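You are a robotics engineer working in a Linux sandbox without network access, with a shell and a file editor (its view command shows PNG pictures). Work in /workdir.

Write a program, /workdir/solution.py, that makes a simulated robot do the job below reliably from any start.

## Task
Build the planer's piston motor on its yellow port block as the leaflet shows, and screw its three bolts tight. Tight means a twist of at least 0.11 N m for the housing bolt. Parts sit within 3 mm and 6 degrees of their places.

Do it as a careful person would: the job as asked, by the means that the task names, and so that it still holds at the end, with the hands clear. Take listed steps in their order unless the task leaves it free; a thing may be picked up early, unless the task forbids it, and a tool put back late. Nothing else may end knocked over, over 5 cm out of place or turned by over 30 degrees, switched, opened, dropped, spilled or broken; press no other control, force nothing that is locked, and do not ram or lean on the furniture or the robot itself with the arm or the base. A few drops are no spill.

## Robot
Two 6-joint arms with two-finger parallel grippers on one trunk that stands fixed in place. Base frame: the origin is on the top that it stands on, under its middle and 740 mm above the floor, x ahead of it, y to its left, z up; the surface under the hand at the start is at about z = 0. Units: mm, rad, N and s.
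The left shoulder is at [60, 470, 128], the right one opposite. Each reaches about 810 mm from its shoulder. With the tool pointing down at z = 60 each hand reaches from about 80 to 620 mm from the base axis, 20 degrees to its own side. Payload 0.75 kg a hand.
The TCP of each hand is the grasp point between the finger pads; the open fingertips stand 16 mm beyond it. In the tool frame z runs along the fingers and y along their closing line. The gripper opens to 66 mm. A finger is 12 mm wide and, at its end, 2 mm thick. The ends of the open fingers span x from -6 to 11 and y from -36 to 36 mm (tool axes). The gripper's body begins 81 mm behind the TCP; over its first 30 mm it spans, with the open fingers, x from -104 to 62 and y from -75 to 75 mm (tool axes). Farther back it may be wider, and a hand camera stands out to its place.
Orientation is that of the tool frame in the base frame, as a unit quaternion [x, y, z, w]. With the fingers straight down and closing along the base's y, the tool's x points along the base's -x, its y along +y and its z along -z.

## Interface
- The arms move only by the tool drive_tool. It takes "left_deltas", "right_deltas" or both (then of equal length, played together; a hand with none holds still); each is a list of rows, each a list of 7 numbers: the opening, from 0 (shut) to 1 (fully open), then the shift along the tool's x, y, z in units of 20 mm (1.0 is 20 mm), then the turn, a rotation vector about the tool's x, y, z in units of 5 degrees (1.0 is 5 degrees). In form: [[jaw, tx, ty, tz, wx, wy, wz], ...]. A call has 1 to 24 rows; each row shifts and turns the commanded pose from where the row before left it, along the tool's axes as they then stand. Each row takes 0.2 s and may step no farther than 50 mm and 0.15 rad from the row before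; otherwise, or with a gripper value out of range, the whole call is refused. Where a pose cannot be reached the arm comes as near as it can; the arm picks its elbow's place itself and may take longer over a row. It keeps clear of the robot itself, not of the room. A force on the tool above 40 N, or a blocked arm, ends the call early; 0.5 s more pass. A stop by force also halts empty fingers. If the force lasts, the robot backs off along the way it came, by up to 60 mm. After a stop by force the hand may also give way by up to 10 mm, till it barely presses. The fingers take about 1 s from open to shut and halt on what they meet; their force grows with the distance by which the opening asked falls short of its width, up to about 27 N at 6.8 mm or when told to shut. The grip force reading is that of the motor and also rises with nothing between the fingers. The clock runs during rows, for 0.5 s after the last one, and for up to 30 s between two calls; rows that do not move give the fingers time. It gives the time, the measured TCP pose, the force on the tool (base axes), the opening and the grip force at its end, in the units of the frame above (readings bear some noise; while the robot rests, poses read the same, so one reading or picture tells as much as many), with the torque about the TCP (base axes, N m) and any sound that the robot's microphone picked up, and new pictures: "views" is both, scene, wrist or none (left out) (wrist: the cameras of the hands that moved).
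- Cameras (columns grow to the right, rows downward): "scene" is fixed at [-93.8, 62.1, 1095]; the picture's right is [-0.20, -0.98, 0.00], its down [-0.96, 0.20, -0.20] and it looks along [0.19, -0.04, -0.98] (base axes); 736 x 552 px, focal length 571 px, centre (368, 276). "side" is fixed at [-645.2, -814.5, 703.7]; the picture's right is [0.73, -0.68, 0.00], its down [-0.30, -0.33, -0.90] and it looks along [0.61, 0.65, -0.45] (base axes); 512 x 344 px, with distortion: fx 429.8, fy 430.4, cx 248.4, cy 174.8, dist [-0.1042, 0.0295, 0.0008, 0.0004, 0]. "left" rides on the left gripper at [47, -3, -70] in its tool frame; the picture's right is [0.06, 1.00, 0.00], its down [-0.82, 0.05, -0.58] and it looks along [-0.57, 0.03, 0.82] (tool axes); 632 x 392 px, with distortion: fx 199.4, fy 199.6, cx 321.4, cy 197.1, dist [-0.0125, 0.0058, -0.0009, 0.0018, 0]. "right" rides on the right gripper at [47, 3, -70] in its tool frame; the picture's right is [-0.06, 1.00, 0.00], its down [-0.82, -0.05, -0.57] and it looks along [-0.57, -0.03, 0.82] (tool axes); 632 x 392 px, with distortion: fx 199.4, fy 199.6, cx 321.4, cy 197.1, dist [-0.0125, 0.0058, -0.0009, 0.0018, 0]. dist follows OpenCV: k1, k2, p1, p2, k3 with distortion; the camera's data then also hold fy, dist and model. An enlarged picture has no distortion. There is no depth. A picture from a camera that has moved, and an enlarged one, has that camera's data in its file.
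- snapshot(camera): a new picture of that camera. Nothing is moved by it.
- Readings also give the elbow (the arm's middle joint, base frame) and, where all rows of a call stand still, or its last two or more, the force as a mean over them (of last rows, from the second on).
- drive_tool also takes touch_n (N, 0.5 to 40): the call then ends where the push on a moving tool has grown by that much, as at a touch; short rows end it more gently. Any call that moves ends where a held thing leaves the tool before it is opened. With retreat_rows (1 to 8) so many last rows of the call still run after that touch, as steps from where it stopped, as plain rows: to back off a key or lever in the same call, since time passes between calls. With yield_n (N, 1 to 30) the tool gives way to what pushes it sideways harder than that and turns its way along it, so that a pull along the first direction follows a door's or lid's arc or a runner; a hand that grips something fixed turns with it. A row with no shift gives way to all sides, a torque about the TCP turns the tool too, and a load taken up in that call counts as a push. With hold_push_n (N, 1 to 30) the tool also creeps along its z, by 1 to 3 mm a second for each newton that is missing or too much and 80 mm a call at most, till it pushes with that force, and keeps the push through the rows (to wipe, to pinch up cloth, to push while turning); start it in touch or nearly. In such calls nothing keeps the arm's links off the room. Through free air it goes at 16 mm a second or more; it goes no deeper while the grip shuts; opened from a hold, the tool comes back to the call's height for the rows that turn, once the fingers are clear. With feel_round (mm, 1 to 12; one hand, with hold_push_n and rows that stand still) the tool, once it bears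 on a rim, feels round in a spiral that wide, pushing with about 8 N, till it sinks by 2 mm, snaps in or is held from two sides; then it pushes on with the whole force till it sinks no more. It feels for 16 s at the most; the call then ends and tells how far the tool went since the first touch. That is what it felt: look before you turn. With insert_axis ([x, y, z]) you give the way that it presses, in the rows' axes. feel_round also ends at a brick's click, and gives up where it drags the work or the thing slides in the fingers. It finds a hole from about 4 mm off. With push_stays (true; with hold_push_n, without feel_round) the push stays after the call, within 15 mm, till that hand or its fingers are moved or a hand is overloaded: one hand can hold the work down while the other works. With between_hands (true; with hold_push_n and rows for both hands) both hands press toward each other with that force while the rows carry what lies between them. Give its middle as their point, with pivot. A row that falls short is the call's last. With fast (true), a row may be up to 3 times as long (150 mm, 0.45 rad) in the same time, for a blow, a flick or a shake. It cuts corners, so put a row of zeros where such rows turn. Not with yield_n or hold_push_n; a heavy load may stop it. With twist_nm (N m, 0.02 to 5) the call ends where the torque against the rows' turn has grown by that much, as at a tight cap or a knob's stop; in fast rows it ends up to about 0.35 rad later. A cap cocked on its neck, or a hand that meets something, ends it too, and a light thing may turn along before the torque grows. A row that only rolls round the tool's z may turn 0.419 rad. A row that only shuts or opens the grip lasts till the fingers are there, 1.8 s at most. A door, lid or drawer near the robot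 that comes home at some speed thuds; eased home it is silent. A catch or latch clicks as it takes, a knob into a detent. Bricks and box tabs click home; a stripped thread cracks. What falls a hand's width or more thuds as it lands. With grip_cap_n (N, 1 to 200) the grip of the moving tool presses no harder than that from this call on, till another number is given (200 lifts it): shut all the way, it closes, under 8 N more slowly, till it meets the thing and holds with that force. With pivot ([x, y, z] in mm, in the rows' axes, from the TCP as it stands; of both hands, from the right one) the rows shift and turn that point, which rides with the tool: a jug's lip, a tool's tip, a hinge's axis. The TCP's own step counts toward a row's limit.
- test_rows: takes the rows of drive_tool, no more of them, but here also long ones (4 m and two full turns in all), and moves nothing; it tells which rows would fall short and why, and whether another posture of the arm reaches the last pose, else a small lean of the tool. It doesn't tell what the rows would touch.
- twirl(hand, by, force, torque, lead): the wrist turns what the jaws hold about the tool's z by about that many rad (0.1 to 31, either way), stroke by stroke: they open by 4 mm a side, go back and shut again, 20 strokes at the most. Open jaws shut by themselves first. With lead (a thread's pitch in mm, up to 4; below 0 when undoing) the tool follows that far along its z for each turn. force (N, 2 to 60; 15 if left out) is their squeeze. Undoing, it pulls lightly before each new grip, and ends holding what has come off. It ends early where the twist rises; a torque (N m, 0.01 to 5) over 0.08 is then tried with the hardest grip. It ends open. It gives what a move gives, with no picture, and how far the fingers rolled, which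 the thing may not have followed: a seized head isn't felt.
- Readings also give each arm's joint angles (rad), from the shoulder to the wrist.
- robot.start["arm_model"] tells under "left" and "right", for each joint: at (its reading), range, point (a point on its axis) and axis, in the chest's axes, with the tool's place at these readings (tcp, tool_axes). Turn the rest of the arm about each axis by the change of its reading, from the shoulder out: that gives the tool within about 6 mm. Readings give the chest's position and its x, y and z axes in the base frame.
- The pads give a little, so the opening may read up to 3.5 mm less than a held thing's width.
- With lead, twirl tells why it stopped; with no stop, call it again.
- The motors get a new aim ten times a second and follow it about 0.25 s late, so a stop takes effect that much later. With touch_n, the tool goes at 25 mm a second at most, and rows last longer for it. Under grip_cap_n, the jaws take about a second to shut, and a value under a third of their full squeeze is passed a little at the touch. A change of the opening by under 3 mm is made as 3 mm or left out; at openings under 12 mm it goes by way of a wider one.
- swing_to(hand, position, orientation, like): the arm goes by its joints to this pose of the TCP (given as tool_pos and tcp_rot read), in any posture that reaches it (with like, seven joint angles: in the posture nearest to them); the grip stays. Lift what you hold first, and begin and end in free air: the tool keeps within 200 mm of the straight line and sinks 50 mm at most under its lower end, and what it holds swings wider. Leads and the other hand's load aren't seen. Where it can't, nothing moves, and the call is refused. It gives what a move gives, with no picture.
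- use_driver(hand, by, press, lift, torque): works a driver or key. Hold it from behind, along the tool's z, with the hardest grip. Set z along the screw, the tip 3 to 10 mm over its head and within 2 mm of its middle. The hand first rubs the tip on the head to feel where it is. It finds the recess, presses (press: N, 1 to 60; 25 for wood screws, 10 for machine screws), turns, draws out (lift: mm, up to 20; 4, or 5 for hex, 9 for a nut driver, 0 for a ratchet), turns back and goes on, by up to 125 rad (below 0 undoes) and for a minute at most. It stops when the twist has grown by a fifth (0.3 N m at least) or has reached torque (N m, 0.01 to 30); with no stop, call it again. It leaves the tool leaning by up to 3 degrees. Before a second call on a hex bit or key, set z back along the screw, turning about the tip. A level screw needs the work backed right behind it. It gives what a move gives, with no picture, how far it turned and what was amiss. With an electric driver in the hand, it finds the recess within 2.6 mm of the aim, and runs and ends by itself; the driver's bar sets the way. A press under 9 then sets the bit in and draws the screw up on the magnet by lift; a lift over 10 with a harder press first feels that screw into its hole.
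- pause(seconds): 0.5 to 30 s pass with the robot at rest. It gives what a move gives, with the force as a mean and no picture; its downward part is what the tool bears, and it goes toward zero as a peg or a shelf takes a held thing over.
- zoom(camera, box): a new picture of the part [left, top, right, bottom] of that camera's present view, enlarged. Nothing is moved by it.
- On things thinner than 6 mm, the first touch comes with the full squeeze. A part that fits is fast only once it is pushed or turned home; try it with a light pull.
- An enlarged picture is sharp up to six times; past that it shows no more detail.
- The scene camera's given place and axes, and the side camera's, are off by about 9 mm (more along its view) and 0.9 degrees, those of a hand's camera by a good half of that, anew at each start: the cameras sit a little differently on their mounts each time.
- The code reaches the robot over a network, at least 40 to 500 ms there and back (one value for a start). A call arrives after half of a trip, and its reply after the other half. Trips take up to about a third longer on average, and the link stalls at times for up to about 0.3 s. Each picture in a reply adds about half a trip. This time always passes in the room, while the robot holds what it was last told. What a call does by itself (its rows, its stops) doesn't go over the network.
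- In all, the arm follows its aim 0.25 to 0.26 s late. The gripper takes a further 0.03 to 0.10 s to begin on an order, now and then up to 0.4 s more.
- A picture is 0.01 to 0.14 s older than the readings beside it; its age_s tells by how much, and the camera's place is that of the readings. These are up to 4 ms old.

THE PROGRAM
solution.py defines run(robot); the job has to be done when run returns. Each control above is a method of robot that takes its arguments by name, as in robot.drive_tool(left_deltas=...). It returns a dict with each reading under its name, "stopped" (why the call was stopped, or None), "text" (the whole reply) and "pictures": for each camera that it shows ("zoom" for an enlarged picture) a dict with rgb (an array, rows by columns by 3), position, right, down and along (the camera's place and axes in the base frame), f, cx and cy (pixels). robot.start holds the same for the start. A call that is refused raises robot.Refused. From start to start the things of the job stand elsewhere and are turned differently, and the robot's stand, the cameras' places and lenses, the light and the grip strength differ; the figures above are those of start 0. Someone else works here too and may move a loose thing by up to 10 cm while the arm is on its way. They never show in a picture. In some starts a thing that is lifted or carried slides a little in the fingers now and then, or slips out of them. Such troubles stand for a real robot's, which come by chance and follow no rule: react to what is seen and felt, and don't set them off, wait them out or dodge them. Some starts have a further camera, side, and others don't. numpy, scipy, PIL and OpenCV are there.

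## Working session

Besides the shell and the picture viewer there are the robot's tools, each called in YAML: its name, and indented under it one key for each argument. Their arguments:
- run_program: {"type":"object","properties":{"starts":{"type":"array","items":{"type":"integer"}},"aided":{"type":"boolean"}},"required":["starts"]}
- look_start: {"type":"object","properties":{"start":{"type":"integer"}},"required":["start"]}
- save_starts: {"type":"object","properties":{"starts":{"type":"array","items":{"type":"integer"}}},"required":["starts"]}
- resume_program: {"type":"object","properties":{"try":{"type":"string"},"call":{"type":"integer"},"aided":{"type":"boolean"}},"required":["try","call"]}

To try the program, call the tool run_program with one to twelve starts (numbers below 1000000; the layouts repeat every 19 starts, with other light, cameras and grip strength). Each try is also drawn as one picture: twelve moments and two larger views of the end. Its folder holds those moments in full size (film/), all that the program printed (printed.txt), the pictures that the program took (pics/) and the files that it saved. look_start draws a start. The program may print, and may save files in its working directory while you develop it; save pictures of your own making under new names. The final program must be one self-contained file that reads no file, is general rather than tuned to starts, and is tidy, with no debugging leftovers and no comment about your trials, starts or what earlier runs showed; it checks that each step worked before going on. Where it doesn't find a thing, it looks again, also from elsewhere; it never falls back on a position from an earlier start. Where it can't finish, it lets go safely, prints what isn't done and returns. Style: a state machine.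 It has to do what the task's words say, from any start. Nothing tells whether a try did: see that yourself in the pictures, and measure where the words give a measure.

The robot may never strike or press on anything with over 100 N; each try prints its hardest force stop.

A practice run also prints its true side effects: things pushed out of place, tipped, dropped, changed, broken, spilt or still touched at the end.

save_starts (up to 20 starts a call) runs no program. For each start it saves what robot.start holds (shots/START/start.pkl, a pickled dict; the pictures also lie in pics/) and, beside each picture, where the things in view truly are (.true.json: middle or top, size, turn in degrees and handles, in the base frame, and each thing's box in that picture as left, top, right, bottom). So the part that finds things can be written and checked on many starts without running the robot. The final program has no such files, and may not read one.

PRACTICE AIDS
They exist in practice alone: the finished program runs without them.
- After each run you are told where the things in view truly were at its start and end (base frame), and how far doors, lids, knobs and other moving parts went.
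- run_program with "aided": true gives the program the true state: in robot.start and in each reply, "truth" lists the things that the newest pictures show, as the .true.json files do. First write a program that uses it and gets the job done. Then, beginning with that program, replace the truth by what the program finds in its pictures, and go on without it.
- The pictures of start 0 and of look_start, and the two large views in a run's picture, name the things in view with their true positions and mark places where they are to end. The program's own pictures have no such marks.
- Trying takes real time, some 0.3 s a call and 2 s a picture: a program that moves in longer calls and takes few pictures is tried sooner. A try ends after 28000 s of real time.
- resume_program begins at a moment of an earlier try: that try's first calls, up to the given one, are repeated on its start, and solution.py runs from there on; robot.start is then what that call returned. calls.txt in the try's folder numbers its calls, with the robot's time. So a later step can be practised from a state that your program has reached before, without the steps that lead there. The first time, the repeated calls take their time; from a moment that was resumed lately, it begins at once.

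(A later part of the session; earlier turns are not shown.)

```bash
cd /workdir && cat src/20_vision.py src/25_fingers.py src/30_estimate.py
```

```text
# --------------------------------------------------------------------------------------- vision

class View:
    """A picture without distortion. `mask` marks the pixels that the fingers cover."""

    def __init__(self, picture):
        self.rgb = picture["rgb"]
        self.f = picture["f"]
        self.centre = np.array([picture["cx"], picture["cy"]]) - 0.5
        axes = np.array([picture["right"], picture["down"], picture["along"]], float).T
        self.given = pose(picture["position"], Rotation.from_matrix(axes).as_matrix())
        self.image = cv2.GaussianBlur(32 * np.sqrt(self.rgb.astype(np.float32) + 16), (0, 0), 0.8)
        self.mask = np.zeros(self.rgb.shape[:2], np.uint8)

    def project(self, points):
        """Pixels of points given in the camera's frame."""
        return self.f * points[..., :2] / np.maximum(points[..., 2:], 1.0) + self.centre

    def shows(self, pixels, border=3):
        height, width = self.mask.shape
        u, v = np.round(pixels).astype(int).T
        inside = (u >= border) & (u < width - border) & (v >= border) & (v < height - border)
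        inside[inside] = self.mask[v[inside], u[inside]] == 0
        return inside

    def sample(self, image, pixels):
        u, v = (np.ascontiguousarray(pixels[..., i], np.float32) for i in (0, 1))
        return cv2.remap(image, u, v, cv2.INTER_LINEAR, borderMode=cv2.BORDER_REPLICATE)

    def normals(self, points, tangents):
        """Pixels of edge points, and the edges' normals in the picture."""
        pixels = self.project(points)
        step = self.project(points + 0.01 * tangents) - pixels
        step /= np.linalg.norm(step, axis=1, keepdims=True) + 1e-12
        return pixels, np.c_[step[:, 1], -step[:, 0]]

    def crossings(self, pixels, normals, reach):
        """Offsets and strengths (0 to 1) of the picture's edges that cross the given normals."""
        offsets = np.arange(-reach - 2, reach + 3, dtype=float)
        along = np.c_[-normals[:, 1], normals[:, 0]]
        line = pixels[:, None] + offsets[:, None] * normals[:, None]
        left, middle, right = (self.sample(self.image, line + k * along[:, None]) for k in (-1.2, 0, 1.2))
        smooth = (left + middle + right) / 3
        slope = np.linalg.norm(smooth[:, 2:] - smooth[:, :-2], axis=2) / 2
        askew = np.linalg.norm(right - left, axis=2)[:, 2:-2] / 2.4
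        before, here, after = slope[:, :-2], slope[:, 1:-1], slope[:, 2:]
        peak = (here > before) & (here >= after)
        shift = np.where(peak, 0.5 * (before - after) / np.minimum(before - 2 * here + after, -1e-6), 0)
        clear = np.maximum(here - 1.5 * askew, 0)
        return offsets[2:-2] + shift, np.where(peak, clear ** 2 / (clear ** 2 + 12.0 ** 2), 0)


def visible_edges(view, shape, T, others=()):
    """The shape's edge points that the view shows, with their directions, in the camera's frame.

    T is its pose in that frame, and `others` lists the (shape, pose) of what may hide it.
    """
    points, tangents = shape.contours(inv(T)[:3, 3])
    points, tangents = apply(T, points), tangents @ T[:3, :3].T
    keep = np.flatnonzero((points[:, 2] > 10) & view.shows(view.project(points)))
    for (screen, place), slack in [(other, -1.0) for other in others] + [((shape, T), 0.12)]:
        back = inv(place)
        keep = keep[~screen.hides(apply(back, points[keep]), back[:3, 3], slack)]
    return points[keep], tangents[keep]


class Fit:
    """A pose in the camera's frame, how well the picture bears it out, and what it tells of it."""

    def __init__(self, T, support=0.0, count=0, information=np.zeros((6, 6))):
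        self.T, self.support, self.count, self.information = T, support, count, information


def pixel_jacobian(view, points, normals, origin):
    """How edge points move along their normals under a twist about `origin`."""
    scale = view.f / points[:, 2:]
    pull = scale * np.c_[normals, -(normals * points[:, :2]).sum(axis=1) / points[:, 2]]
    return np.c_[pull, np.cross(points - origin, pull)]


def fit_edges(view, shape, T, prior, doubt, others, blur):
    """Refines a pose T whose edges may be off by `blur` pixels. `doubt` is the prior's covariance."""
    stiffness = np.linalg.inv(doubt)
    for stage, sigma in enumerate([s for s in (8, 5, 3, 2, 1.4) if s <= blur] + [1.0, 0.8]):
        if stage % 2 == 0:
            points, tangents = visible_edges(view, shape, T, others)
            if len(points) < 12:
                return Fit(prior)
            local, local_tangents = apply(inv(T), points), tangents @ T[:3, :3]
        anchors, normals = view.normals(apply(T, local), local_tangents @ T[:3, :3].T)
        offsets, strengths = view.crossings(anchors, normals, int(2.5 * sigma + 2))
        for _ in range(6):
            points = apply(T, local)
            gaps = offsets - ((view.project(points) - anchors) * normals).sum(axis=1)[:, None]
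            votes = strengths * np.exp(-0.5 * (gaps / sigma) ** 2)
            total = votes.sum(axis=1)
            pulls = (votes * gaps).sum(axis=1) / (total + 1e-9)
            weights = total / (total + 0.25) / (6 * sigma ** 2)
            J = pixel_jacobian(view, points, normals, T[:3, 3])
            information = J.T @ (J * weights[:, None])
            T = moved(T, np.linalg.solve(information + stiffness,
                                         J.T @ (weights * pulls) + stiffness @ twist_between(T, prior)))
    return Fit(T, votes.max(axis=1).mean(), len(points), information)


def shift_search(view, points, tangents, reach):
    """The turn about the camera, by up to `reach` pixels, that lays edge points best on the picture's edges."""
    pixels, normals = view.normals(points, tangents)
    scale = min(1.0, 24 / reach)
    reach = int(np.ceil(reach * scale))
    field = edge_field(cv2.resize(view.image, None, fx=scale, fy=scale, interpolation=cv2.INTER_AREA))
    field = cv2.copyMakeBorder(field, *[reach + 1] * 4, cv2.BORDER_CONSTANT, value=0)
    u, v = np.round((pixels + 0.5) * scale - 0.5).astype(int).T + 1
    template = np.zeros((np.ptp(v) + 1, np.ptp(u) + 1, 2), np.float32)
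    np.add.at(template, (v - v.min(), u - u.min()), doubled(normals))
    window = field[v.min():v.max() + 2 * reach + 1, u.min():u.max() + 2 * reach + 1]
    shift = (np.array(cv2.minMaxLoc(cv2.matchTemplate(window, template, cv2.TM_CCORR))[3]) - reach) / scale
    middle = pixels.mean(axis=0) - view.centre
    a, b = (np.r_[p, view.f] / np.linalg.norm(np.r_[p, view.f]) for p in (middle, middle + shift))
    return rot(np.cross(a, b))


def locate(view, shape, prior, doubt, others=()):
    """Fits a shape that is expected at `prior`, searching as widely as the covariance `doubt` asks."""
    points, tangents = visible_edges(view, shape, prior, others)
    if len(points) < 12:
        return Fit(prior)
    J = pixel_jacobian(view, points, view.normals(points, tangents)[1], prior[:3, 3])
    blur = np.sqrt(((J @ doubt) * J).sum(axis=1).max())
    axis = prior[:3, 2]
    swing = min(2 * np.sqrt(axis @ doubt[3:, 3:] @ axis), shape.period / 2)
    count = int(swing * shape.radius / 3 + 0.5)
    fits = []
    for yaw in np.arange(-count, count + 1) * swing / (count + 0.5):
        T = prior @ upright(yaw=yaw)
        fits.append(fit_edges(view, shape, T, prior, doubt, others, min(blur + 1, 3)))
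        if blur > 3 and fits[-1].count:
            turn = shift_search(view, *visible_edges(view, shape, T, others), 2.5 * blur)
            T = pose(turn @ T[:3, 3], (turn if blur > 25 else np.eye(3)) @ T[:3, :3])
            fits.append(fit_edges(view, shape, T, prior, doubt, others, 2 + blur / 4))

    def merit(fit):
        twist = twist_between(prior, fit.T)
        return fit.support - 0.004 * twist @ np.linalg.solve(doubt, twist)
    return max(fits, key=merit)


def doubled(directions):
    """Directions as vectors at twice their angle, so that opposite ones are alike."""
    x, y = directions[..., 0], directions[..., 1]
    return np.stack([x * x - y * y, 2 * x * y], axis=-1)


def edge_field(image, soften=1.0):
    """Each pixel's edge direction as a doubled vector, of length near 1 on a clear edge."""
    slopes = np.stack([cv2.Sobel(image, cv2.CV_32F, 1, 0), cv2.Sobel(image, cv2.CV_32F, 0, 1)], axis=-1) / 8
    field = doubled(slopes).sum(axis=2) / ((slopes ** 2).sum(axis=(2, 3)) + 14.0 ** 2)[..., None]
    return cv2.GaussianBlur(field.astype(np.float32), (0, 0), soften)


def plan_search(view, camera, shape, floor, area, count):
    """The `count` places where an upright shape standing at height `floor` matches the picture best.

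    `area` is (x0, y0, x1, y1). Gives (score, pose) pairs, best first.
    """
    cell = np.clip(shape.radius / 28, 1.0, 2.5)
    sight = camera[:3, 3] - np.array([area[0] + area[2], area[1] + area[3], 2 * floor]) / 2
    margin = int(shape.radius / cell) + 2
    xs, ys = (area[i] + cell * np.arange(-margin, int((area[i + 2] - area[i]) / cell) + margin + 1) for i in (0, 1))
    grid = np.stack(np.meshgrid(xs, ys), axis=-1)
    heights, shown = shape.points[:, 2], ~shape.hides(shape.points, sight, 0.12)
    levels = [z for z in np.unique(heights) if shown[heights == z].mean() > 0.6]
    image = cv2.GaussianBlur(view.image, (0, 0), max(0.3, 0.4 * cell * view.f / np.linalg.norm(sight)))
    fields = {}
    for z in levels:
        pixels = view.project(apply(inv(camera), np.dstack([grid, np.full(grid.shape[:2], floor + z)])))
        seen = view.shows(pixels.reshape(-1, 2)).reshape(grid.shape[:2])
        fields[z] = edge_field(view.sample(image, pixels)) * seen[..., None]
    best, best_yaw = np.full((len(ys) - 2 * margin, len(xs) - 2 * margin), -1.0), 0.0
    for yaw in np.arange(0, shape.period + 1e-6, 2 * cell / shape.radius):
        R, score = rot(UP * yaw), 0
        for z in levels:
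            template = np.zeros((2 * margin + 1, 2 * margin + 1, 2), np.float32)
            u, v = np.round(shape.points[heights == z] @ R[:2].T / cell).astype(int).T + margin
            np.add.at(template, (v, u), -doubled(shape.tangents[heights == z] @ R.T))
            score = score + cv2.matchTemplate(fields[z], template, cv2.TM_CCORR) / np.isin(heights, levels).sum()
        best_yaw = np.where(score > best, yaw, best_yaw)
        best = np.maximum(best, score)
    places = []
    for _ in range(count):
        v, u = np.unravel_index(best.argmax(), best.shape)
        places.append((best[v, u], upright(xs[u + margin], ys[v + margin], floor, best_yaw[v, u])))
        cv2.circle(best, (int(u), int(v)), int(20 / cell), -1.0, -1)
    return places


class Fingers:
    """The edges of a gripper's two fingers at one opening, in the tool frame."""

    period, radius = 0.0, 40.0
    NEAR, FAR, OUTER = np.array([[0.194, 0.105, -1], [-0.353, 0.098, -1], [0.198, 0.453, -1]])

    def __init__(self, width):
        near, far = np.array([7.8, width / 2 - 0.05, TIP]), np.array([-2.25, width / 2 - 0.05, TIP])
        outer = near + [0, 1.55, 0]
        lines = [(near, far, 24), (near, outer, 3), (near, near + 45 * self.NEAR, 30),
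                 (far, far + 45 * self.FAR, 45), (outer, outer + 45 * self.OUTER, 45)]
        points = np.vstack([np.linspace(a, b, 2 * count + 1)[1::2] for a, b, count in lines])
        tangents = np.vstack([np.tile((b - a) / np.linalg.norm(b - a), (count, 1)) for a, b, count in lines])
        knuckle, root = outer + 58 * self.OUTER, far + 78 * self.FAR
        cover = np.array([far, near, outer, knuckle, knuckle + [0, 90, 0], root + [0, 90, 0], root])
        mirror = np.array([1, -1, 1])
        self.points, self.tangents = np.r_[points, points * mirror], np.r_[tangents, tangents * mirror]
        self.covers = [cover, cover * mirror]

    def contours(self, eye):
        return self.points, self.tangents

    def hides(self, points, eye, slack):
        return np.zeros(len(points), bool)

    def mask(self, view, mount):
        """Marks the fingers in a view from the camera at `mount`."""
        for cover in self.covers:
            corners = np.round(view.project(apply(inv(mount), cover))).astype(np.int32)
            cv2.fillPoly(view.mask, [corners], 1)
            cv2.polylines(view.mask, [corners], True, 1, int(3 + view.f / 60))


# ------------------------------------------------------------------------------------- estimate

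class Thing:
    """A part or a fixture. It rests at `place`, maybe in a `rack`, or is carried by the arm `holder`."""

    def __init__(self, shape, rack=None):
        self.shape, self.rack, self.place, self.holder = shape, rack, None, None

    @property
    def pose(self):
        return self.holder.tool() @ self.holder.grip if self.holder else self.place

    def nudge(self, twist):
        self.place = moved(self.place, twist)

    def source(self):
        """The member whose unknowns set the thing's pose, and how the pose changes with them."""
        if self.holder:
            return self.holder, self.holder.riding(self.holder.grip)[1]
        return self, np.eye(6)

    def corners(self, margin=0.0):
        """Points that enclose the thing."""
        rim = ring(self.shape.radius + margin, 12)
        return apply(self.pose, [(x, y, z) for x, y in rim for z in (0, self.shape.height)])


class SceneCamera:
    name = "scene"

    def __init__(self, robot, estimate):
        self.lens = View(robot.start["pictures"]["scene"])
        self.pose = self.lens.given
        estimate.reset(self, spread(self.pose, [7, 7, 14, 0.012, 0.012, 0.012]))

    def nudge(self, twist):
        self.pose = moved(self.pose, twist)

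    def as_camera(self):
        """The camera's pose, and how that changes with its six unknowns."""
        return self.pose, np.eye(6)


class Estimate:
    """A Kalman filter over six unknowns of each member: a pose, or an arm's joint offsets."""

    def __init__(self):
        self.members, self.P = [], np.zeros((0, 0))

    def span(self, member):
        if member not in self.members:
            self.members.append(member)
            self.P = np.pad(self.P, (0, 6))
        first = 6 * self.members.index(member)
        return slice(first, first + 6)

    def loosen(self, member, covariance):
        span = self.span(member)
        self.P[span, span] += covariance

    def reset(self, member, covariance):
        span = self.span(member)
        self.P[span], self.P[:, span] = 0, 0
        self.P[span, span] = covariance

    def sighting(self, eye, thing):
        """The pose in which a camera should see a thing, its covariance and its derivative."""
        camera, camera_jacobian = eye.as_camera()
        axes = np.kron(np.eye(2), camera[:3, :3].T)
        H = np.zeros((6, len(self.P)))
        member, jacobian = thing.source()
        H[:, self.span(member)] = axes @ jacobian
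        H[:, self.span(eye)] = -axes @ carried(thing.pose[:3, 3] - camera[:3, 3]) @ camera_jacobian
        T = inv(camera) @ thing.pose
        distance = np.linalg.norm(T[:3, 3])
        noise = np.diag(np.r_[[0.0007 * distance] * 3, [0.15 / thing.shape.radius] * 3] ** 2)
        noise[:3, :3] += 0.003 ** 2 * np.outer(T[:3, 3], T[:3, 3])
        return T, H @ self.P @ H.T + noise, H

    def update(self, eye, thing, fit):
        T, doubt, H = self.sighting(eye, thing)
        stiffness = np.linalg.inv(doubt)
        gain = self.P @ H.T @ stiffness
        self.P = self.P - gain @ (doubt - np.linalg.inv(stiffness + fit.information)) @ gain.T
        self.P = (self.P + self.P.T) / 2
        for member, step in zip(self.members, (gain @ twist_between(T, fit.T)).reshape(-1, 6)):
            member.nudge(step)
            self.loosen(member, np.diag((0.03 * step) ** 2))
```

```bash
cd /workdir && cat src/40_arm.py src/50_sight.py
```

```text
# ------------------------------------------------------------------------------------------ arms

JOINTS = [0, 1, 3, 4, 5, 6]
STIFFNESS = np.array([100, 240, 220, 30, 40, 10]) * 1000.0


class Chain:
    """The kinematics of an arm's six joints in the base frame."""

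    def __init__(self, start, side):
        model = start["arm_model"][side]
        chest = pose(start["chest position"], np.array(start["chest axes"]).T)
        axes = np.array(model["axis"])[JOINTS] @ chest[:3, :3].T
        self.axes = axes / np.linalg.norm(axes, axis=1, keepdims=True)
        self.points = apply(chest, np.array(model["point"])[JOINTS])
        self.zero = np.array(model["at"])[JOINTS]
        self.tool = chest @ pose(model["tcp"], Rotation.from_matrix(np.array(model["tool_axes"]).T).as_matrix())

    def forward(self, joints):
        """The tool's pose and its twist for a unit turn of each joint."""
        T, axes, points = np.eye(4), [], []
        for axis, point, angle in zip(self.axes, self.points, joints - self.zero):
            axes.append(T[:3, :3] @ axis)
            points.append(apply(T, point))
            R = rot(axis * angle)
            T = T @ pose(point - R @ point, R)
        T = T @ self.tool
        return T, np.c_[np.cross(axes, T[:3, 3] - points), axes].T

    def inverse(self, target, joints):
        for _ in range(60):
            T, J = self.forward(joints)
            step = np.linalg.solve(J, twist_between(T, target))
            if np.abs(step).max() < 1e-6 and joints[2] > 0.15:
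                return np.r_[joints[:5], wrap(joints[5])]
            joints = joints + step * min(1.0, 0.2 / np.abs(step).max())
        raise Trouble("a pose is out of reach")


class Friction:
    """A joint rests anywhere within `play` of its aim plus `sag`. Both grow with the arm's reach.

    Each joint has four terms: sag, play and their growth. They are learnt while the arm moves.
    """

    TERMS = np.array([[0, 20, 5, 0, 1, 0], [2.5, 17.5, 7.5, 2.5, 3, 3], [0, 5.5, 0, 0, 0, 0], [0, 3.1, 0, 0, 0, 0]]).T / 1000
    SPREADS = np.array([[2, 7, 4, 2, 3, 2], [1, 4, 2, 1, 1, 1], [0.5, 2, 1, 0.5, 0.5, 0.5], [0, 1, 0.5, 0, 0, 0]]).T / 1000
    DRIFT = np.array([0.4, 1, 0.8, 0.5, 0.7, 0.4]) / 1000
    NOISE = np.array([1.5, 3, 4, 2.5, 3.5, 2.5]) / 1000

    def __init__(self):
        self.terms, self.P = self.TERMS.copy(), np.array([np.diag(row ** 2) for row in self.SPREADS])

    def band(self, reach):
        """The joints' sag and play."""
        sag, play = (self.terms[:, :2] + self.terms[:, 2:] * (reach - 400) / 100).T
        return sag, np.maximum(play, 0.001)

    def learn(self, reach, heading, miss):
        for joint in np.flatnonzero(heading):
            self.P[joint, 0, 0] += self.DRIFT[joint] ** 2
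            slope = np.kron([1, (reach - 400) / 100], [1, -heading[joint]])
            shared = self.P[joint] @ slope
            gain = shared / (slope @ shared + self.NOISE[joint] ** 2)
            self.terms[joint] += gain * np.clip(miss[joint], -4 * self.NOISE[joint], 4 * self.NOISE[joint])
            self.P[joint] -= np.outer(gain, shared)


class Arm:
    """An arm with its gripper and camera.

    `joints` are the joint readings, `offsets` what the true angles differ from them, and `aim`
    what the motors were last told.
    """

    def __init__(self, robot, side, estimate):
        self.robot, self.name, self.estimate = robot, side, estimate
        self.chain = Chain(robot.start, side)
        self.offsets = np.zeros(6)
        self.friction = Friction()
        self.joints = self.aim = np.array(robot.start[side + "_joint angles"])[JOINTS]
        self.jaw, self.load, self.grip = 1.0, None, None
        self.lens = View(robot.start["pictures"][side])
        self.mount = inv(self.chain.tool) @ self.lens.given
        estimate.reset(self, np.eye(6) * 0.035 ** 2)
        self.take_reading(robot.start)

    def nudge(self, step):
        self.offsets = self.offsets + step

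    def tool(self, joints=None):
        """Where the tool truly is, at the present readings or at the given ones."""
        return self.chain.forward((self.joints if joints is None else joints) + self.offsets)[0]

    def riding(self, T):
        """The pose of a frame that is fixed to the tool, and how it changes with the joints."""
        tool, J = self.chain.forward(self.joints + self.offsets)
        return tool @ T, carried(tool[:3, :3] @ T[:3, 3]) @ J

    def as_camera(self):
        return self.riding(self.mount)

    def take_reading(self, reply):
        """Merges the coarse joint readings with the finer reading of the tool's position."""
        coarse = np.array(reply[self.name + "_joint angles"])[JOINTS]
        T, J = self.chain.forward(coarse)
        gap = reply[self.name + "_tool_pos"] - T[:3, 3]
        joints = coarse + J[:3].T @ np.linalg.solve(J[:3] @ J[:3].T + np.eye(3) * 120.0 ** 2, gap)
        self.estimate.loosen(self, np.eye(6) * (0.0003 ** 2 + 0.008 ** 2 * ((joints - self.joints) ** 2).sum()))
        self.joints, self.width = joints, reply[self.name + "_grip_width"]
        self.twist = reply[self.name + "_ft_torque"][2]

    def drive(self, aims):
        """Plays a list of joint aims. Raises Trouble where the robot stops the move."""
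        rows, here = [], self.chain.forward(self.aim)[0]
        for aim in aims:
            there = self.chain.forward(aim)[0]
            twist = twist_between(here, there)
            count = int(max(np.linalg.norm(twist[:3]) / 48, np.linalg.norm(twist[3:]) / 0.14)) + 1
            for _ in range(count):
                step = twist.reshape(2, 3) @ here[:3, :3] / count
                rows.append([self.jaw, *(step[0] / 20).tolist(), *(step[1] / (5 * DEG)).tolist()])
                here = moved(here, twist / count)
        stop = self.play(rows, aims[-1])
        if stop:
            raise Trouble(stop)

    def play(self, rows, aim, **options):
        """Sends rows that end at `aim`. Tells why the robot stopped them, if it did."""
        for first in range(0, len(rows), 24):
            reply = self.robot.drive_tool(**{self.name + "_deltas": rows[first:first + 24]}, **options)
            self.take_reading(reply)
            if reply["stopped"]:
                self.aim = self.joints
                return reply["stopped"]
        self.aim = aim
        return None

    def roll(self, angle, pace, **options):
        """Turns the last joint alone, `pace` rad a row. Tells why the robot stopped it, if it did."""
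        count = int(abs(angle) / pace) + 1
        rows = [[self.jaw, 0, 0, 0, 0, 0, angle / count / (5 * DEG)]] * count
        return self.play(rows, self.aim + angle * np.eye(6)[5], **options)

    def reach(self, joints):
        return np.linalg.norm(self.chain.forward(joints)[0][:2, 3] - self.chain.points[0, :2])

    def band(self, joints):
        """The joints' sag and play in a posture, with the load's weight."""
        sag, play = self.friction.band(self.reach(joints))
        give = -self.chain.forward(joints)[1][2] * (WEIGHTS.get(self.load.shape, 0) if self.load else 0) / STIFFNESS
        return sag + give, play + 0.3 * np.abs(give)

    def follow(self, path, free=True):
        """Leads the joints along a path of readings, then eases the aims so that nothing creeps on."""
        heading = np.sign(path[-1] - self.joints) * (np.abs(path[-1] - self.joints) > 2e-4)
        moving, aims, here = heading != 0, [], self.joints
        for joints in path:
            sag, play = self.band(joints)
            heading = np.where(moving & (np.abs(joints - here) > 2e-4), np.sign(joints - here), heading)
            if not aims:
                aims.append(np.where(moving, here - sag + 0.8 * heading * play, self.aim))
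            aims.append(np.where(moving, joints - sag + heading * play, self.aim))
            here = joints
        self.drive(aims + [aims[-1]] * 2 + [aims[-1] - heading * play])
        if free:
            self.friction.learn(self.reach(here), heading, self.joints - here)

    def joints_for(self, target):
        return self.chain.inverse(target, self.joints + self.offsets) - self.offsets

    def line(self, start, goal, pace):
        """A path of readings that takes the tool straight from `start` to `goal`, `pace` mm a row."""
        ends = [self.chain.forward(joints)[0][:3, 3] for joints in (start, goal)]
        count = int(max(np.linalg.norm(ends[1] - ends[0]) / pace, np.abs(goal - start).max() / 0.11)) + 1
        path = []
        for share in np.arange(1, count + 1) / count:
            joints = start + share * (goal - start)
            T = pose(ends[0] + share * (ends[1] - ends[0]), self.chain.forward(joints)[0][:3, :3])
            path.append(self.chain.inverse(T, joints))
        return path

    def move(self, *targets, pace=35.0, free=True):
        path = [self.joints]
        for target in targets:
            path += self.line(path[-1], self.chain.inverse(target, path[-1] + self.offsets) - self.offsets, pace)
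        self.follow(path[1:], free)

    def trim(self, target, point, slack):
        """Takes out a small error with as few joints as will do, since the large ones stick most.

        `slack` is what may remain: the shifts of `point` (in the tool frame), then the tool's turns.
        """
        tool, J = self.chain.forward(self.joints + self.offsets)
        scale = carried(tool[:3, :3] @ point) / np.array(slack)[:, None]
        error, J = scale @ twist_between(tool, target), scale @ J
        if np.abs(error).max() < 1:
            return True
        for joints in ([3, 4, 5], [0, 3, 4, 5], [2, 3, 4, 5], [1, 3, 4, 5], [0, 2, 3, 4, 5], list(range(6))):
            step = np.zeros(6)
            step[joints] = np.linalg.lstsq(J[:, joints], error, rcond=None)[0]
            if np.abs(error - J @ step).max() < 0.7:
                break
        self.follow([self.joints + step * (np.abs(J * step).max(axis=0) > 0.3)])
        return False

    def steer(self, target, point, slack):
        return any(self.trim(target, point, slack) for _ in range(7))

    def push(self, force):
        """Presses with a force (base axes) on what the tool touches."""
        J = self.chain.forward(self.joints + self.offsets)[1]
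        give = J[:3].T @ force / STIFFNESS
        sag, play = self.band(self.joints)
        self.drive([self.joints - sag + give + np.clip(give / 0.004, -1, 1) * play] * 3)

    def relax(self):
        self.drive([self.joints - self.band(self.joints)[0]])

    def settle(self, target):
        """Swings to a pose in free air, which leaves the robot's own aim known again."""
        joints = self.joints_for(target)
        aim = joints - self.band(joints)[0]
        T = self.chain.forward(aim)[0]
        self.take_reading(self.robot.swing_to(
            hand=self.name, position=T[:3, 3].tolist(), like=np.insert(aim, 2, 0).tolist(),
            orientation=Rotation.from_matrix(T[:3, :3]).as_quat().tolist()))
        self.aim = aim

    def set_jaw(self, width):
        self.jaw = float(np.clip(width / OPENING, 0, 1))
        self.drive([self.aim])

    def bearing(self, point):
        """The direction from the shoulder to a point: the heading at which the wrist is not rolled."""
        dx, dy = np.asarray(point)[:2] - self.chain.points[0, :2]
        return np.arctan2(dy, dx)


# ---------------------------------------------------------------------------------------- sight

SEEN = 0.25


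class Sight:
    """Takes pictures and keeps the estimate of where the things and the hands are."""

    def __init__(self, robot):
        self.robot, self.estimate, self.things = robot, Estimate(), []
        self.scene = SceneCamera(robot, self.estimate)
        self.arms = [Arm(robot, side, self.estimate) for side in ("left", "right")]

    def picture(self, eye, points=None, most=3.5):
        """A new view, enlarged as far as still shows all the points."""
        size = np.array(eye.lens.mask.shape[::-1], float)
        half, middle = size / 2, size / 2
        if points is not None:
            pixels = np.clip(eye.lens.project(apply(inv(eye.as_camera()[0]), points)), 0, size)
            half = half * max((np.ptp(pixels, axis=0) / size).max(), 1 / most)
            middle = np.clip((pixels.min(axis=0) + pixels.max(axis=0)) / 2, half, size - half)
        box = np.round(np.r_[middle - half, middle + half]).astype(int).tolist()
        view = View(self.robot.zoom(camera=eye.name, box=box)["pictures"]["zoom"])
        if eye is not self.scene:
            Fingers(eye.width).mask(view, eye.mount)
        return view

    def calibrate(self, arm):
        """Finds where the hand's camera sits, from the edges of the fingers. Tells whether it did."""
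        view, fingers, nominal = self.picture(arm), Fingers(arm.width), inv(arm.mount)
        view.mask[:] = 0
        lever = carried(nominal[:3, 3])
        doubt = lever @ np.diag(np.square([4, 4, 5, 0.007, 0.007, 0.007])) @ lever.T
        fits = []
        for depth in np.arange(-12, 13, 3):
            T = pose((0, 0, depth)) @ nominal
            T[:3, 3] = shift_search(view, *visible_edges(view, fingers, T), 30) @ T[:3, 3]
            fits.append(fit_edges(view, fingers, T, nominal, doubt, (), 3))
        fit = max(fits, key=lambda fit: fit.support)
        if fit.support > 0.55:
            arm.mount = inv(fit.T)
        return fit.support > 0.55

    def expect(self, thing, T, shift, rise=0.3, lean=0.002, turn=0.03):
        """Notes that a thing rests near T, within about so many mm and rad."""
        thing.place, thing.holder = T, None
        self.estimate.reset(thing, np.diag(np.square([shift, shift, rise, lean, lean, turn])))
        if thing not in self.things:
            self.things.append(thing)

    def forget(self, thing):
        if thing in self.things:
            self.things.remove(thing)

    def screens(self, eye, thing):
        """What may hide part of a thing from a camera, as (shape, pose in the camera's frame)."""
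        back = inv(eye.as_camera()[0])

        def cone(thing):
            middle = apply(back @ thing.pose, UP * thing.shape.height / 2)
            distance = np.linalg.norm(middle)
            return middle / distance, np.arcsin(min(1, np.hypot(thing.shape.radius, thing.shape.height / 2) / distance))
        axis, angle = cone(thing)
        return [(other.shape, back @ other.pose) for other in self.things
                if other is not thing and np.arccos(np.clip(cone(other)[0] @ axis, -1, 1)) < angle + cone(other)[1]]

    def match(self, eye, view, thing):
        T, doubt, _ = self.estimate.sighting(eye, thing)
        return locate(view, thing.shape, T, doubt, self.screens(eye, thing))

    def observe(self, eye, view, thing):
        """Fits a thing in a view and takes the fit into the estimate. Tells whether it was seen."""
        fit = self.match(eye, view, thing)
        if fit.support > SEEN:
            self.estimate.update(eye, thing, fit)
        return fit.support > SEEN

    def look(self, arm, *things, focus=None, margin=10.0):
        """One picture from a hand: checks its load and places the things. Tells whether the last was seen."""
        focus = list(things[-1:] if focus is None else focus) + ([arm.load] if arm.load else [])
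        view = self.picture(arm, np.vstack([thing.corners(margin) for thing in focus]))
        if arm.load:
            self.check_grip(arm, view)
        seen = [self.observe(arm, view, thing) for thing in things]
        return all(seen[-1:])

    def check_grip(self, arm, view):
        """Measures how the load sits in the fingers, where it may have slid."""
        T = inv(arm.mount) @ arm.grip
        axes = np.kron(np.eye(2), arm.mount[:3, :3].T) @ carried(arm.grip[:3, 3] - [0, 0, TIP - 4])
        screens = self.screens(arm, arm.load)
        fit, slid = (locate(view, arm.load.shape, T, axes @ np.diag(np.square(sigmas)) @ axes.T, screens)
                     for sigmas in ([1, 0.5, 1.5, 0.008, 0.02, 0.03], [3, 0.5, 4, 0.008, 0.08, 0.06]))
        if slid.support > fit.support + 0.06:
            fit = slid
        if fit.support < 0.15:
            raise Trouble("the %s is not seen in the fingers" % arm.load.shape.name)
        arm.grip = arm.mount @ fit.T

    def tile(self, eye, area, margin):
        """A view of an area (x0, y0, x1, y1), together with that area."""
        x0, y0, x1, y1 = area
        corners = [(x, y, z) for x in (x0 - margin, x1 + margin) for y in (y0 - margin, y1 + margin) for z in (0, 50)]
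        return self.picture(eye, corners, 6), area

    def search(self, eye, tiles, thing, floors):
        """Searches views, each in its own area, for a thing that stands upright on one of the floors."""
        camera, shape = eye.as_camera()[0], thing.shape
        self.forget(thing)
        places = [(score, T, view) for view, area in tiles for floor in floors
                  for score, T in plan_search(view, camera, shape, floor, area, 4) if not self.occupied(T, shape)]
        fits = []
        for _, T, view in sorted(places, key=lambda place: -place[0])[:4]:
            seen = inv(camera) @ T
            fits.append((locate(view, shape, seen, spread(seen, [2, 2, 10, 0.015, 0.015, 0.03])), T, view))
        for fit, T, view in sorted(fits, key=lambda entry: -entry[0].support):
            if fit.support > (0.3 if shape.radius > 70 else 0.42) and self.is_kind(view, shape, fit.T):
                self.expect(thing, T, 40, 0.3 + np.ptp(floors), turn=0.1)
                self.estimate.update(eye, thing, fit)
                return True
        return False

    def occupied(self, T, shape):
        """Whether a known thing stands where this one would."""
        return any(solid.gaps(apply(inv(thing.pose), [T[:3, 3]]))[0] < 0.3 * min(shape.radius, 30)
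                   for thing in self.things for solid in thing.shape.solids if solid.top > 3.5)

    def is_kind(self, view, shape, T):
        """Whether the view shows that shape at T, and not another part with the same round outline."""
        if shape not in DISCS:
            return True
        supports = {}
        for rival, face in DISCS.items():
            place = T @ upright(z=DISCS[shape] - face)
            supports[rival] = locate(view, rival, place, spread(place, [0.7, 0.7, 3, 0.01, 0.01, 2])).support
        return shape is next(rival for rival in DISCS if supports[rival] > 0.85 * max(supports.values()))
```

```bash
cd /workdir && cat src/60_hands.py src/70_fitting.py
```

```text
# ------------------------------------------------------------------------------------- handling

# For each part: the height of the fingertips above its foot, its width there, and the tool's lean.
GRIPS = {VALVE: (-1.0, 59, 0), BARREL: (24.0, 60, 0), GUIDE: (1.0, 29, 0), RETAINER: (-2.0, 60, 0),
         PISTON: (41.0, 14, 0), SHAFT: (90.0, 16, 0), THRUST: (-1.5, 59, 0),
         HOUSING: (83.0, 30, 9 * DEG), BOLT: (91.8, 13, 12 * DEG)}
PAD = 1.5
CRUISE = 125.0
BENCH = (0, -400, 450, 400)


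def hand_points(width):
    """Points on the outside of a gripper and its camera, in the tool frame."""
    fingers = [(x, sign * (width / 2 + 2 + 0.55 * back), TIP - back)
               for back in (0, 15, 30, 45, 60) for x in (-3 - 0.35 * back, 8 + 0.2 * back) for sign in (-1, 1)]
    body = [(x, y, -81) for x in np.linspace(-104, 62, 6) for y in np.linspace(-75, 75, 6)]
    camera = [(x, y, -55) for x in (35, 70) for y in (-25, 0, 25)]
    return np.array(fingers + body + camera)


def split(area, size):
    """An area (x0, y0, x1, y1), cut into pieces no larger than `size`."""
    xs, ys = (np.linspace(area[i], area[i + 2], int((area[i + 2] - area[i]) / size) + 2) for i in (0, 1))
    return [(x0, y0, x1, y1) for x0, x1 in zip(xs, xs[1:]) for y0, y1 in zip(ys, ys[1:])]


class Hands(Sight):
    """Moves the hands among the things, looks for parts and takes hold of them."""

    def __init__(self, robot):
        super().__init__(robot)

    def obstacles(self, points, but):
        """For each solid in the room, how far the points lie beside it, and the height of its top."""
        return [(solid.gaps(apply(inv(thing.pose), points)), thing.pose[2, 3] + solid.top)
                for thing in self.things if thing is not but for solid in thing.shape.solids]

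    def clearance(self, tool, width, thing):
        """How far a hand at a thing stays from the others, and from a leaflet that leans back behind them."""
        points = apply(tool, hand_points(width))
        behind = max(other.pose[0, 3] + min(other.shape.radius, 60) for other in self.things
                     if abs(other.pose[1, 3] - thing.pose[1, 3]) < 200 and other.pose[0, 3] < thing.pose[0, 3] + 150)
        wall = behind + 25 + 0.55 * points[:, 2] - points[:, 0]
        return min(wall.min(), *(np.maximum(gaps, points[:, 2] - top).min()
                                 for gaps, top in self.obstacles(points, thing)))

    def headroom(self, arm, tool):
        """The least height at which a tool pose, with the arm's load, is well above everything."""
        points = hand_points(arm.width)
        if arm.load:
            shape = arm.load.shape
            foot = np.r_[ring(shape.radius, 12), ring(shape.radius / 3, 3)]
            points = np.r_[points, apply(arm.grip, np.c_[foot, np.zeros(len(foot))])]
        points = apply(tool, points)
        lifts = [top + 15 - points[gaps < 22, 2].min() for gaps, top in self.obstacles(points, arm.load)
                 if gaps.min() < 22]
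        return tool[2, 3] + max(0, CRUISE - points[:, 2].min(), *lifts)

    def travel(self, arm, target):
        """Carries the tool over everything on its way, and down to the target."""
        poses = [arm.tool(joints) for joints in [arm.joints] + arm.line(arm.joints, arm.joints_for(target), 25)]
        needs = np.array([self.headroom(arm, T) for T in poses])
        heights = np.minimum(np.maximum.accumulate(needs), np.maximum.accumulate(needs[::-1])[::-1])
        arm.move(*[raised(T, height - T[2, 3]) for T, height in zip(poses, heights)], target)

    def hover(self, arm, point, height, turn=0.0):
        """Brings the hand over a point, or as near as it comfortably reaches."""
        bearing, shoulder = arm.bearing(point), arm.chain.points[0, :2]
        reach = np.clip(np.linalg.norm(point[:2] - shoulder), 160, 495)
        self.travel(arm, pointing_down((*(shoulder + ring(reach, 1, bearing)[0]), height), bearing + turn))

    def park(self, arm):
        self.hover(arm, arm.chain.points[0] + [290, 0, 0], 240)

    def call_arm(self, point):
        """Makes the arm on that point's side the working one, with the other out of its way."""
        arm = min(self.arms, key=lambda arm: np.linalg.norm(arm.chain.points[0, :2] - point[:2]))
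        if arm is not self.arm:
            self.park(self.arm)
            self.arm = arm
        return arm

    def seek(self, thing, floors, near=None):
        """Looks for a thing with the hands' cameras: round a point first, then all over the bench."""
        areas = split(BENCH, 160)
        if near is not None:
            areas.sort(key=lambda area: np.linalg.norm(np.reshape(area, (2, 2)).mean(axis=0) - near[:2]))
            areas.insert(0, (*(near[:2] - 110), *(near[:2] + 110)))
        self.forget(thing)
        for area in areas:
            middle = np.reshape(area, (2, 2)).mean(axis=0)
            arm = self.call_arm(middle)
            arm.jaw = 1.0
            self.hover(arm, middle - ring(35, 1, arm.bearing(middle))[0], 235)
            if self.search(arm, [self.tile(arm, area, thing.shape.radius)], thing, floors):
                return
        raise Trouble("the %s is nowhere to be seen" % thing.shape.name)

    def grasp_pose(self, thing, heading):
        height, _, lean = GRIPS[thing.shape]
        tips = apply(thing.pose, UP * max(height, 1.0 - thing.pose[2, 3]))
        return pointing_down(tips, heading) @ pose(rotation=rot([0, -lean, 0])) @ pose((-PAD, 0, -TIP))

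    def sight(self, arm, thing, margin, *marks):
        if not self.look(arm, *marks, thing, margin=margin):
            raise Trouble("the %s is not where it was" % thing.shape.name)

    def grasp(self, arm, thing, headings, best):
        """Takes hold of an upright thing, at the one of the headings that leaves room and is near `best`."""
        height, width, _ = GRIPS[thing.shape]
        opening, depth, tips = min(OPENING, width + 12), thing.shape.height - height, UP * TIP
        heading = max(headings, key=lambda heading: min(self.clearance(self.grasp_pose(thing, heading), opening, thing), 12)
                      - 6 * wrap(heading - best) ** 2)

        def hand(above):
            return raised(self.grasp_pose(thing, heading), above)
        arm.jaw = opening / OPENING
        self.travel(arm, hand(max(depth + 45, CRUISE - thing.pose[2, 3] - height)))
        self.sight(arm, thing, 35, *[thing.rack] if thing.rack else [])
        arm.move(hand(depth + 9), pace=15)
        self.sight(arm, thing, 12)
        arm.steer(hand(depth + 4), tips, [1, 1, 2.5, 0.015, 0.015, 0.02])
        arm.move(hand(1), pace=8)
        self.sight(arm, thing, 10)
        arm.steer(hand(0), tips, [0.8, 0.8, 1.1, 0.012, 0.012, 0.02])
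        arm.set_jaw(0)
        if abs(arm.width - width + 1.5) > 3.5:
            raise Trouble("the fingers missed the %s" % thing.shape.name)
        arm.load, arm.grip = thing, inv(arm.tool()) @ thing.pose
        arm.grip[1, 3], thing.holder = 0, arm
        self.look(arm)
        arm.move(raised(arm.tool(), 40), pace=8, free=False)

    def let_go(self, arm, T):
        """Opens the fingers, expects the load to come to rest at T, and draws the hand off."""
        thing = arm.load
        arm.relax()
        arm.set_jaw(arm.width + 9)
        arm.load = None
        self.expect(thing, T, 0.8, 2.5, 0.015)
        arm.move(raised(arm.tool(), thing.shape.height - GRIPS[thing.shape][0] + 30), pace=8, free=False)


# -------------------------------------------------------------------------------------- fitting

SHIFTS = np.c_[np.r_[np.zeros((3, 2)), ring(0.9, 5), ring(1.6, 6)], np.zeros(14)]
TURNS = np.c_[np.zeros((14, 2)), DEG * np.array([0, 4, -4, 8, -8, 12, -12, 16, -16, 20, 2, -2, 6, -6])]
TIGHT = 0.16
PITCH = 1.25


class Level:
    """A point on a thing that the foot of a part has to pass, or to end at.

    `tries` lists the shifts and turns with which to try again where the part is held up there.
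    """

    def __init__(self, thing, z, at=AXIS, tries=SHIFTS):
        self.thing, self.point, self.tries = thing, np.array([*at, z], float), tries

    def position(self):
        return apply(self.thing.pose, self.point)


class Step:
    """A part, the narrow places on its way, its seat, and the things to steer by.

    The part ends turned like the thing that bears its seat. It is led until its foot is `end` above
    the seat, but the fingertips stay `tips` above it.
    """

    def __init__(self, part, gates, seat, marks, tips=-50.0, end=-3.0):
        self.part, self.gates, self.seat, self.marks = part, gates, seat, marks
        self.tips, self.end = tips, end
        self.origin, self.troubles = None, 0

    def place(self):
        return upright(*self.seat.position(), yaw_of(self.seat.thing.pose))


class Fitter(Hands):
    """Leads held parts through narrow places to their seats, and drives the bolts."""

    def watch(self, step):
        """Looks at the held part and at the things to steer by, which may have been nudged."""
        for mark in step.marks[1:]:
            self.estimate.loosen(mark, np.diag(np.square([0.1, 0.1, 0.03, 0.001, 0.001, 0.005])))
        self.look(self.arm, *step.marks, focus=step.marks[1:])

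    def over(self, step, level, height, shift=(0, 0, 0)):
        """The tool's pose that holds the part upright, with its foot `height` above a level."""
        foot = level.position() + [*shift[:2], height]
        return upright(*foot, yaw_of(step.place()) + shift[2]) @ inv(self.arm.grip)

    def height(self, step, level):
        return step.part.pose[2, 3] - level.position()[2]

    def lowest(self, step, level):
        """How low the foot may be led, as a height above a level: a little past the seat, if the fingers allow."""
        tips = apply(inv(self.arm.grip), UP * TIP)[2]
        return step.seat.position()[2] - level.position()[2] + max(step.end, step.tips + 0.5 - tips)

    def sink(self, step, level, height, shift):
        """Lowers the part in short stages, so that it never presses hard where it is held up."""
        start = self.height(step, level)
        for stage in np.linspace(start, height, int(abs(start - height) / 14) + 2)[1:]:
            self.arm.move(self.over(step, level, stage, shift), pace=5, free=False)
            if self.height(step, level) > stage + 6:
                raise Trouble("the %s is held up" % step.part.shape.name)

    def enter(self, step, gate, shift):
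        """Lowers the part through a gate; where it is held up, lifts it and aims anew. Gives the shift that did it."""
        arm, turn = self.arm, shift * [0, 0, 1]
        slack = [0.6, 0.6, 1.5, 0.012, 0.012, 0.012 if step.part.shape.period else 0.1]
        for shift in gate.tries + turn:
            arm.steer(self.over(step, gate, 2.5, shift), arm.grip[:3, 3], slack)
            self.watch(step)
            arm.steer(self.over(step, gate, 2.5, shift), arm.grip[:3, 3], slack)
            goal = max(-6.5, self.lowest(step, gate))
            arm.move(self.over(step, gate, goal, shift), pace=3, free=False)
            if self.height(step, gate) < max(-2.8, self.height(step, gate) - self.height(step, step.seat) + 2):
                return shift
            arm.move(raised(arm.tool(), 4), free=False)
        raise Trouble("the %s does not go in" % step.part.shape.name)

    def insert(self, step):
        """Carries the part through its gates and down to its seat."""
        shift = np.zeros(3)
        self.travel(self.arm, self.over(step, step.gates[0], 20))
        self.watch(step)
        self.arm.move(self.over(step, step.gates[0], 4), pace=8)
        for gate in step.gates:
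            if self.height(step, gate) > 6:
                self.sink(step, gate, 3, shift * [0, 0, 1])
            shift = self.enter(step, gate, shift)
        end = self.lowest(step, step.seat)
        self.sink(step, step.seat, end, shift * [0, 0, 1])
        self.watch(step)
        if self.height(step, step.seat) > max(end, 0) + 2.8:
            raise Trouble("the %s does not reach its seat" % step.part.shape.name)

    def is_seated(self, step):
        error = twist_between(step.place(), step.part.pose)
        turn = wrap(error[5], step.part.shape.period) if step.part.shape in (VALVE, BARREL, RETAINER, HOUSING) else 0
        return np.hypot(*error[:2]) < 2.8 and abs(error[2]) < 2.8 and max(tilt_of(step.part.pose), abs(turn)) < 5 * DEG

    def on_head(self, bolt, above):
        """The tool's pose over a bolt's head, square to its flats, with the wrist rolled far back."""
        heading = self.arm.bearing(bolt.pose[:3, 3]) + 2.2
        heading += wrap(yaw_of(bolt.pose) + 30 * DEG - heading, 60 * DEG)
        return pointing_down(apply(bolt.pose, UP * 92) + UP * (TIP + above), heading)

    def stroke(self, step):
        """Turns a bolt as far as the wrist goes. Tells whether it stopped and then bore the full twist."""
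        arm, bolt, tips = self.arm, step.part, UP * TIP
        arm.move(self.on_head(bolt, 1), pace=5)
        self.sight(arm, bolt, 10, *step.marks)
        arm.steer(self.on_head(bolt, 0), tips, [0.7, 0.7, 1.0, 0.012, 0.012, 0.06])
        arm.set_jaw(0)
        if abs(arm.width - GRIPS[BOLT][1] + 0.5) > 2.2:
            raise Trouble("the fingers missed the bolt's head")
        arm.push(-4 * UP)
        start, twists = arm.joints[5], [0]
        stopped = arm.roll(2.6 - start, 0.25, twist_nm=TIGHT)
        turned = arm.joints[5] - start
        if stopped:
            twists = [arm.twist for _ in range(3) if not arm.roll(0.07, 0.1)]
        bolt.place = bolt.place @ upright(z=-PITCH * turned / (2 * np.pi), yaw=-turned)
        self.estimate.loosen(bolt, np.diag(np.square([0.2, 0.2, 0.7, 0, 0, 0.1])))
        arm.relax()
        arm.set_jaw(21)
        return len(twists) == 3 and np.median(twists) > TIGHT
```

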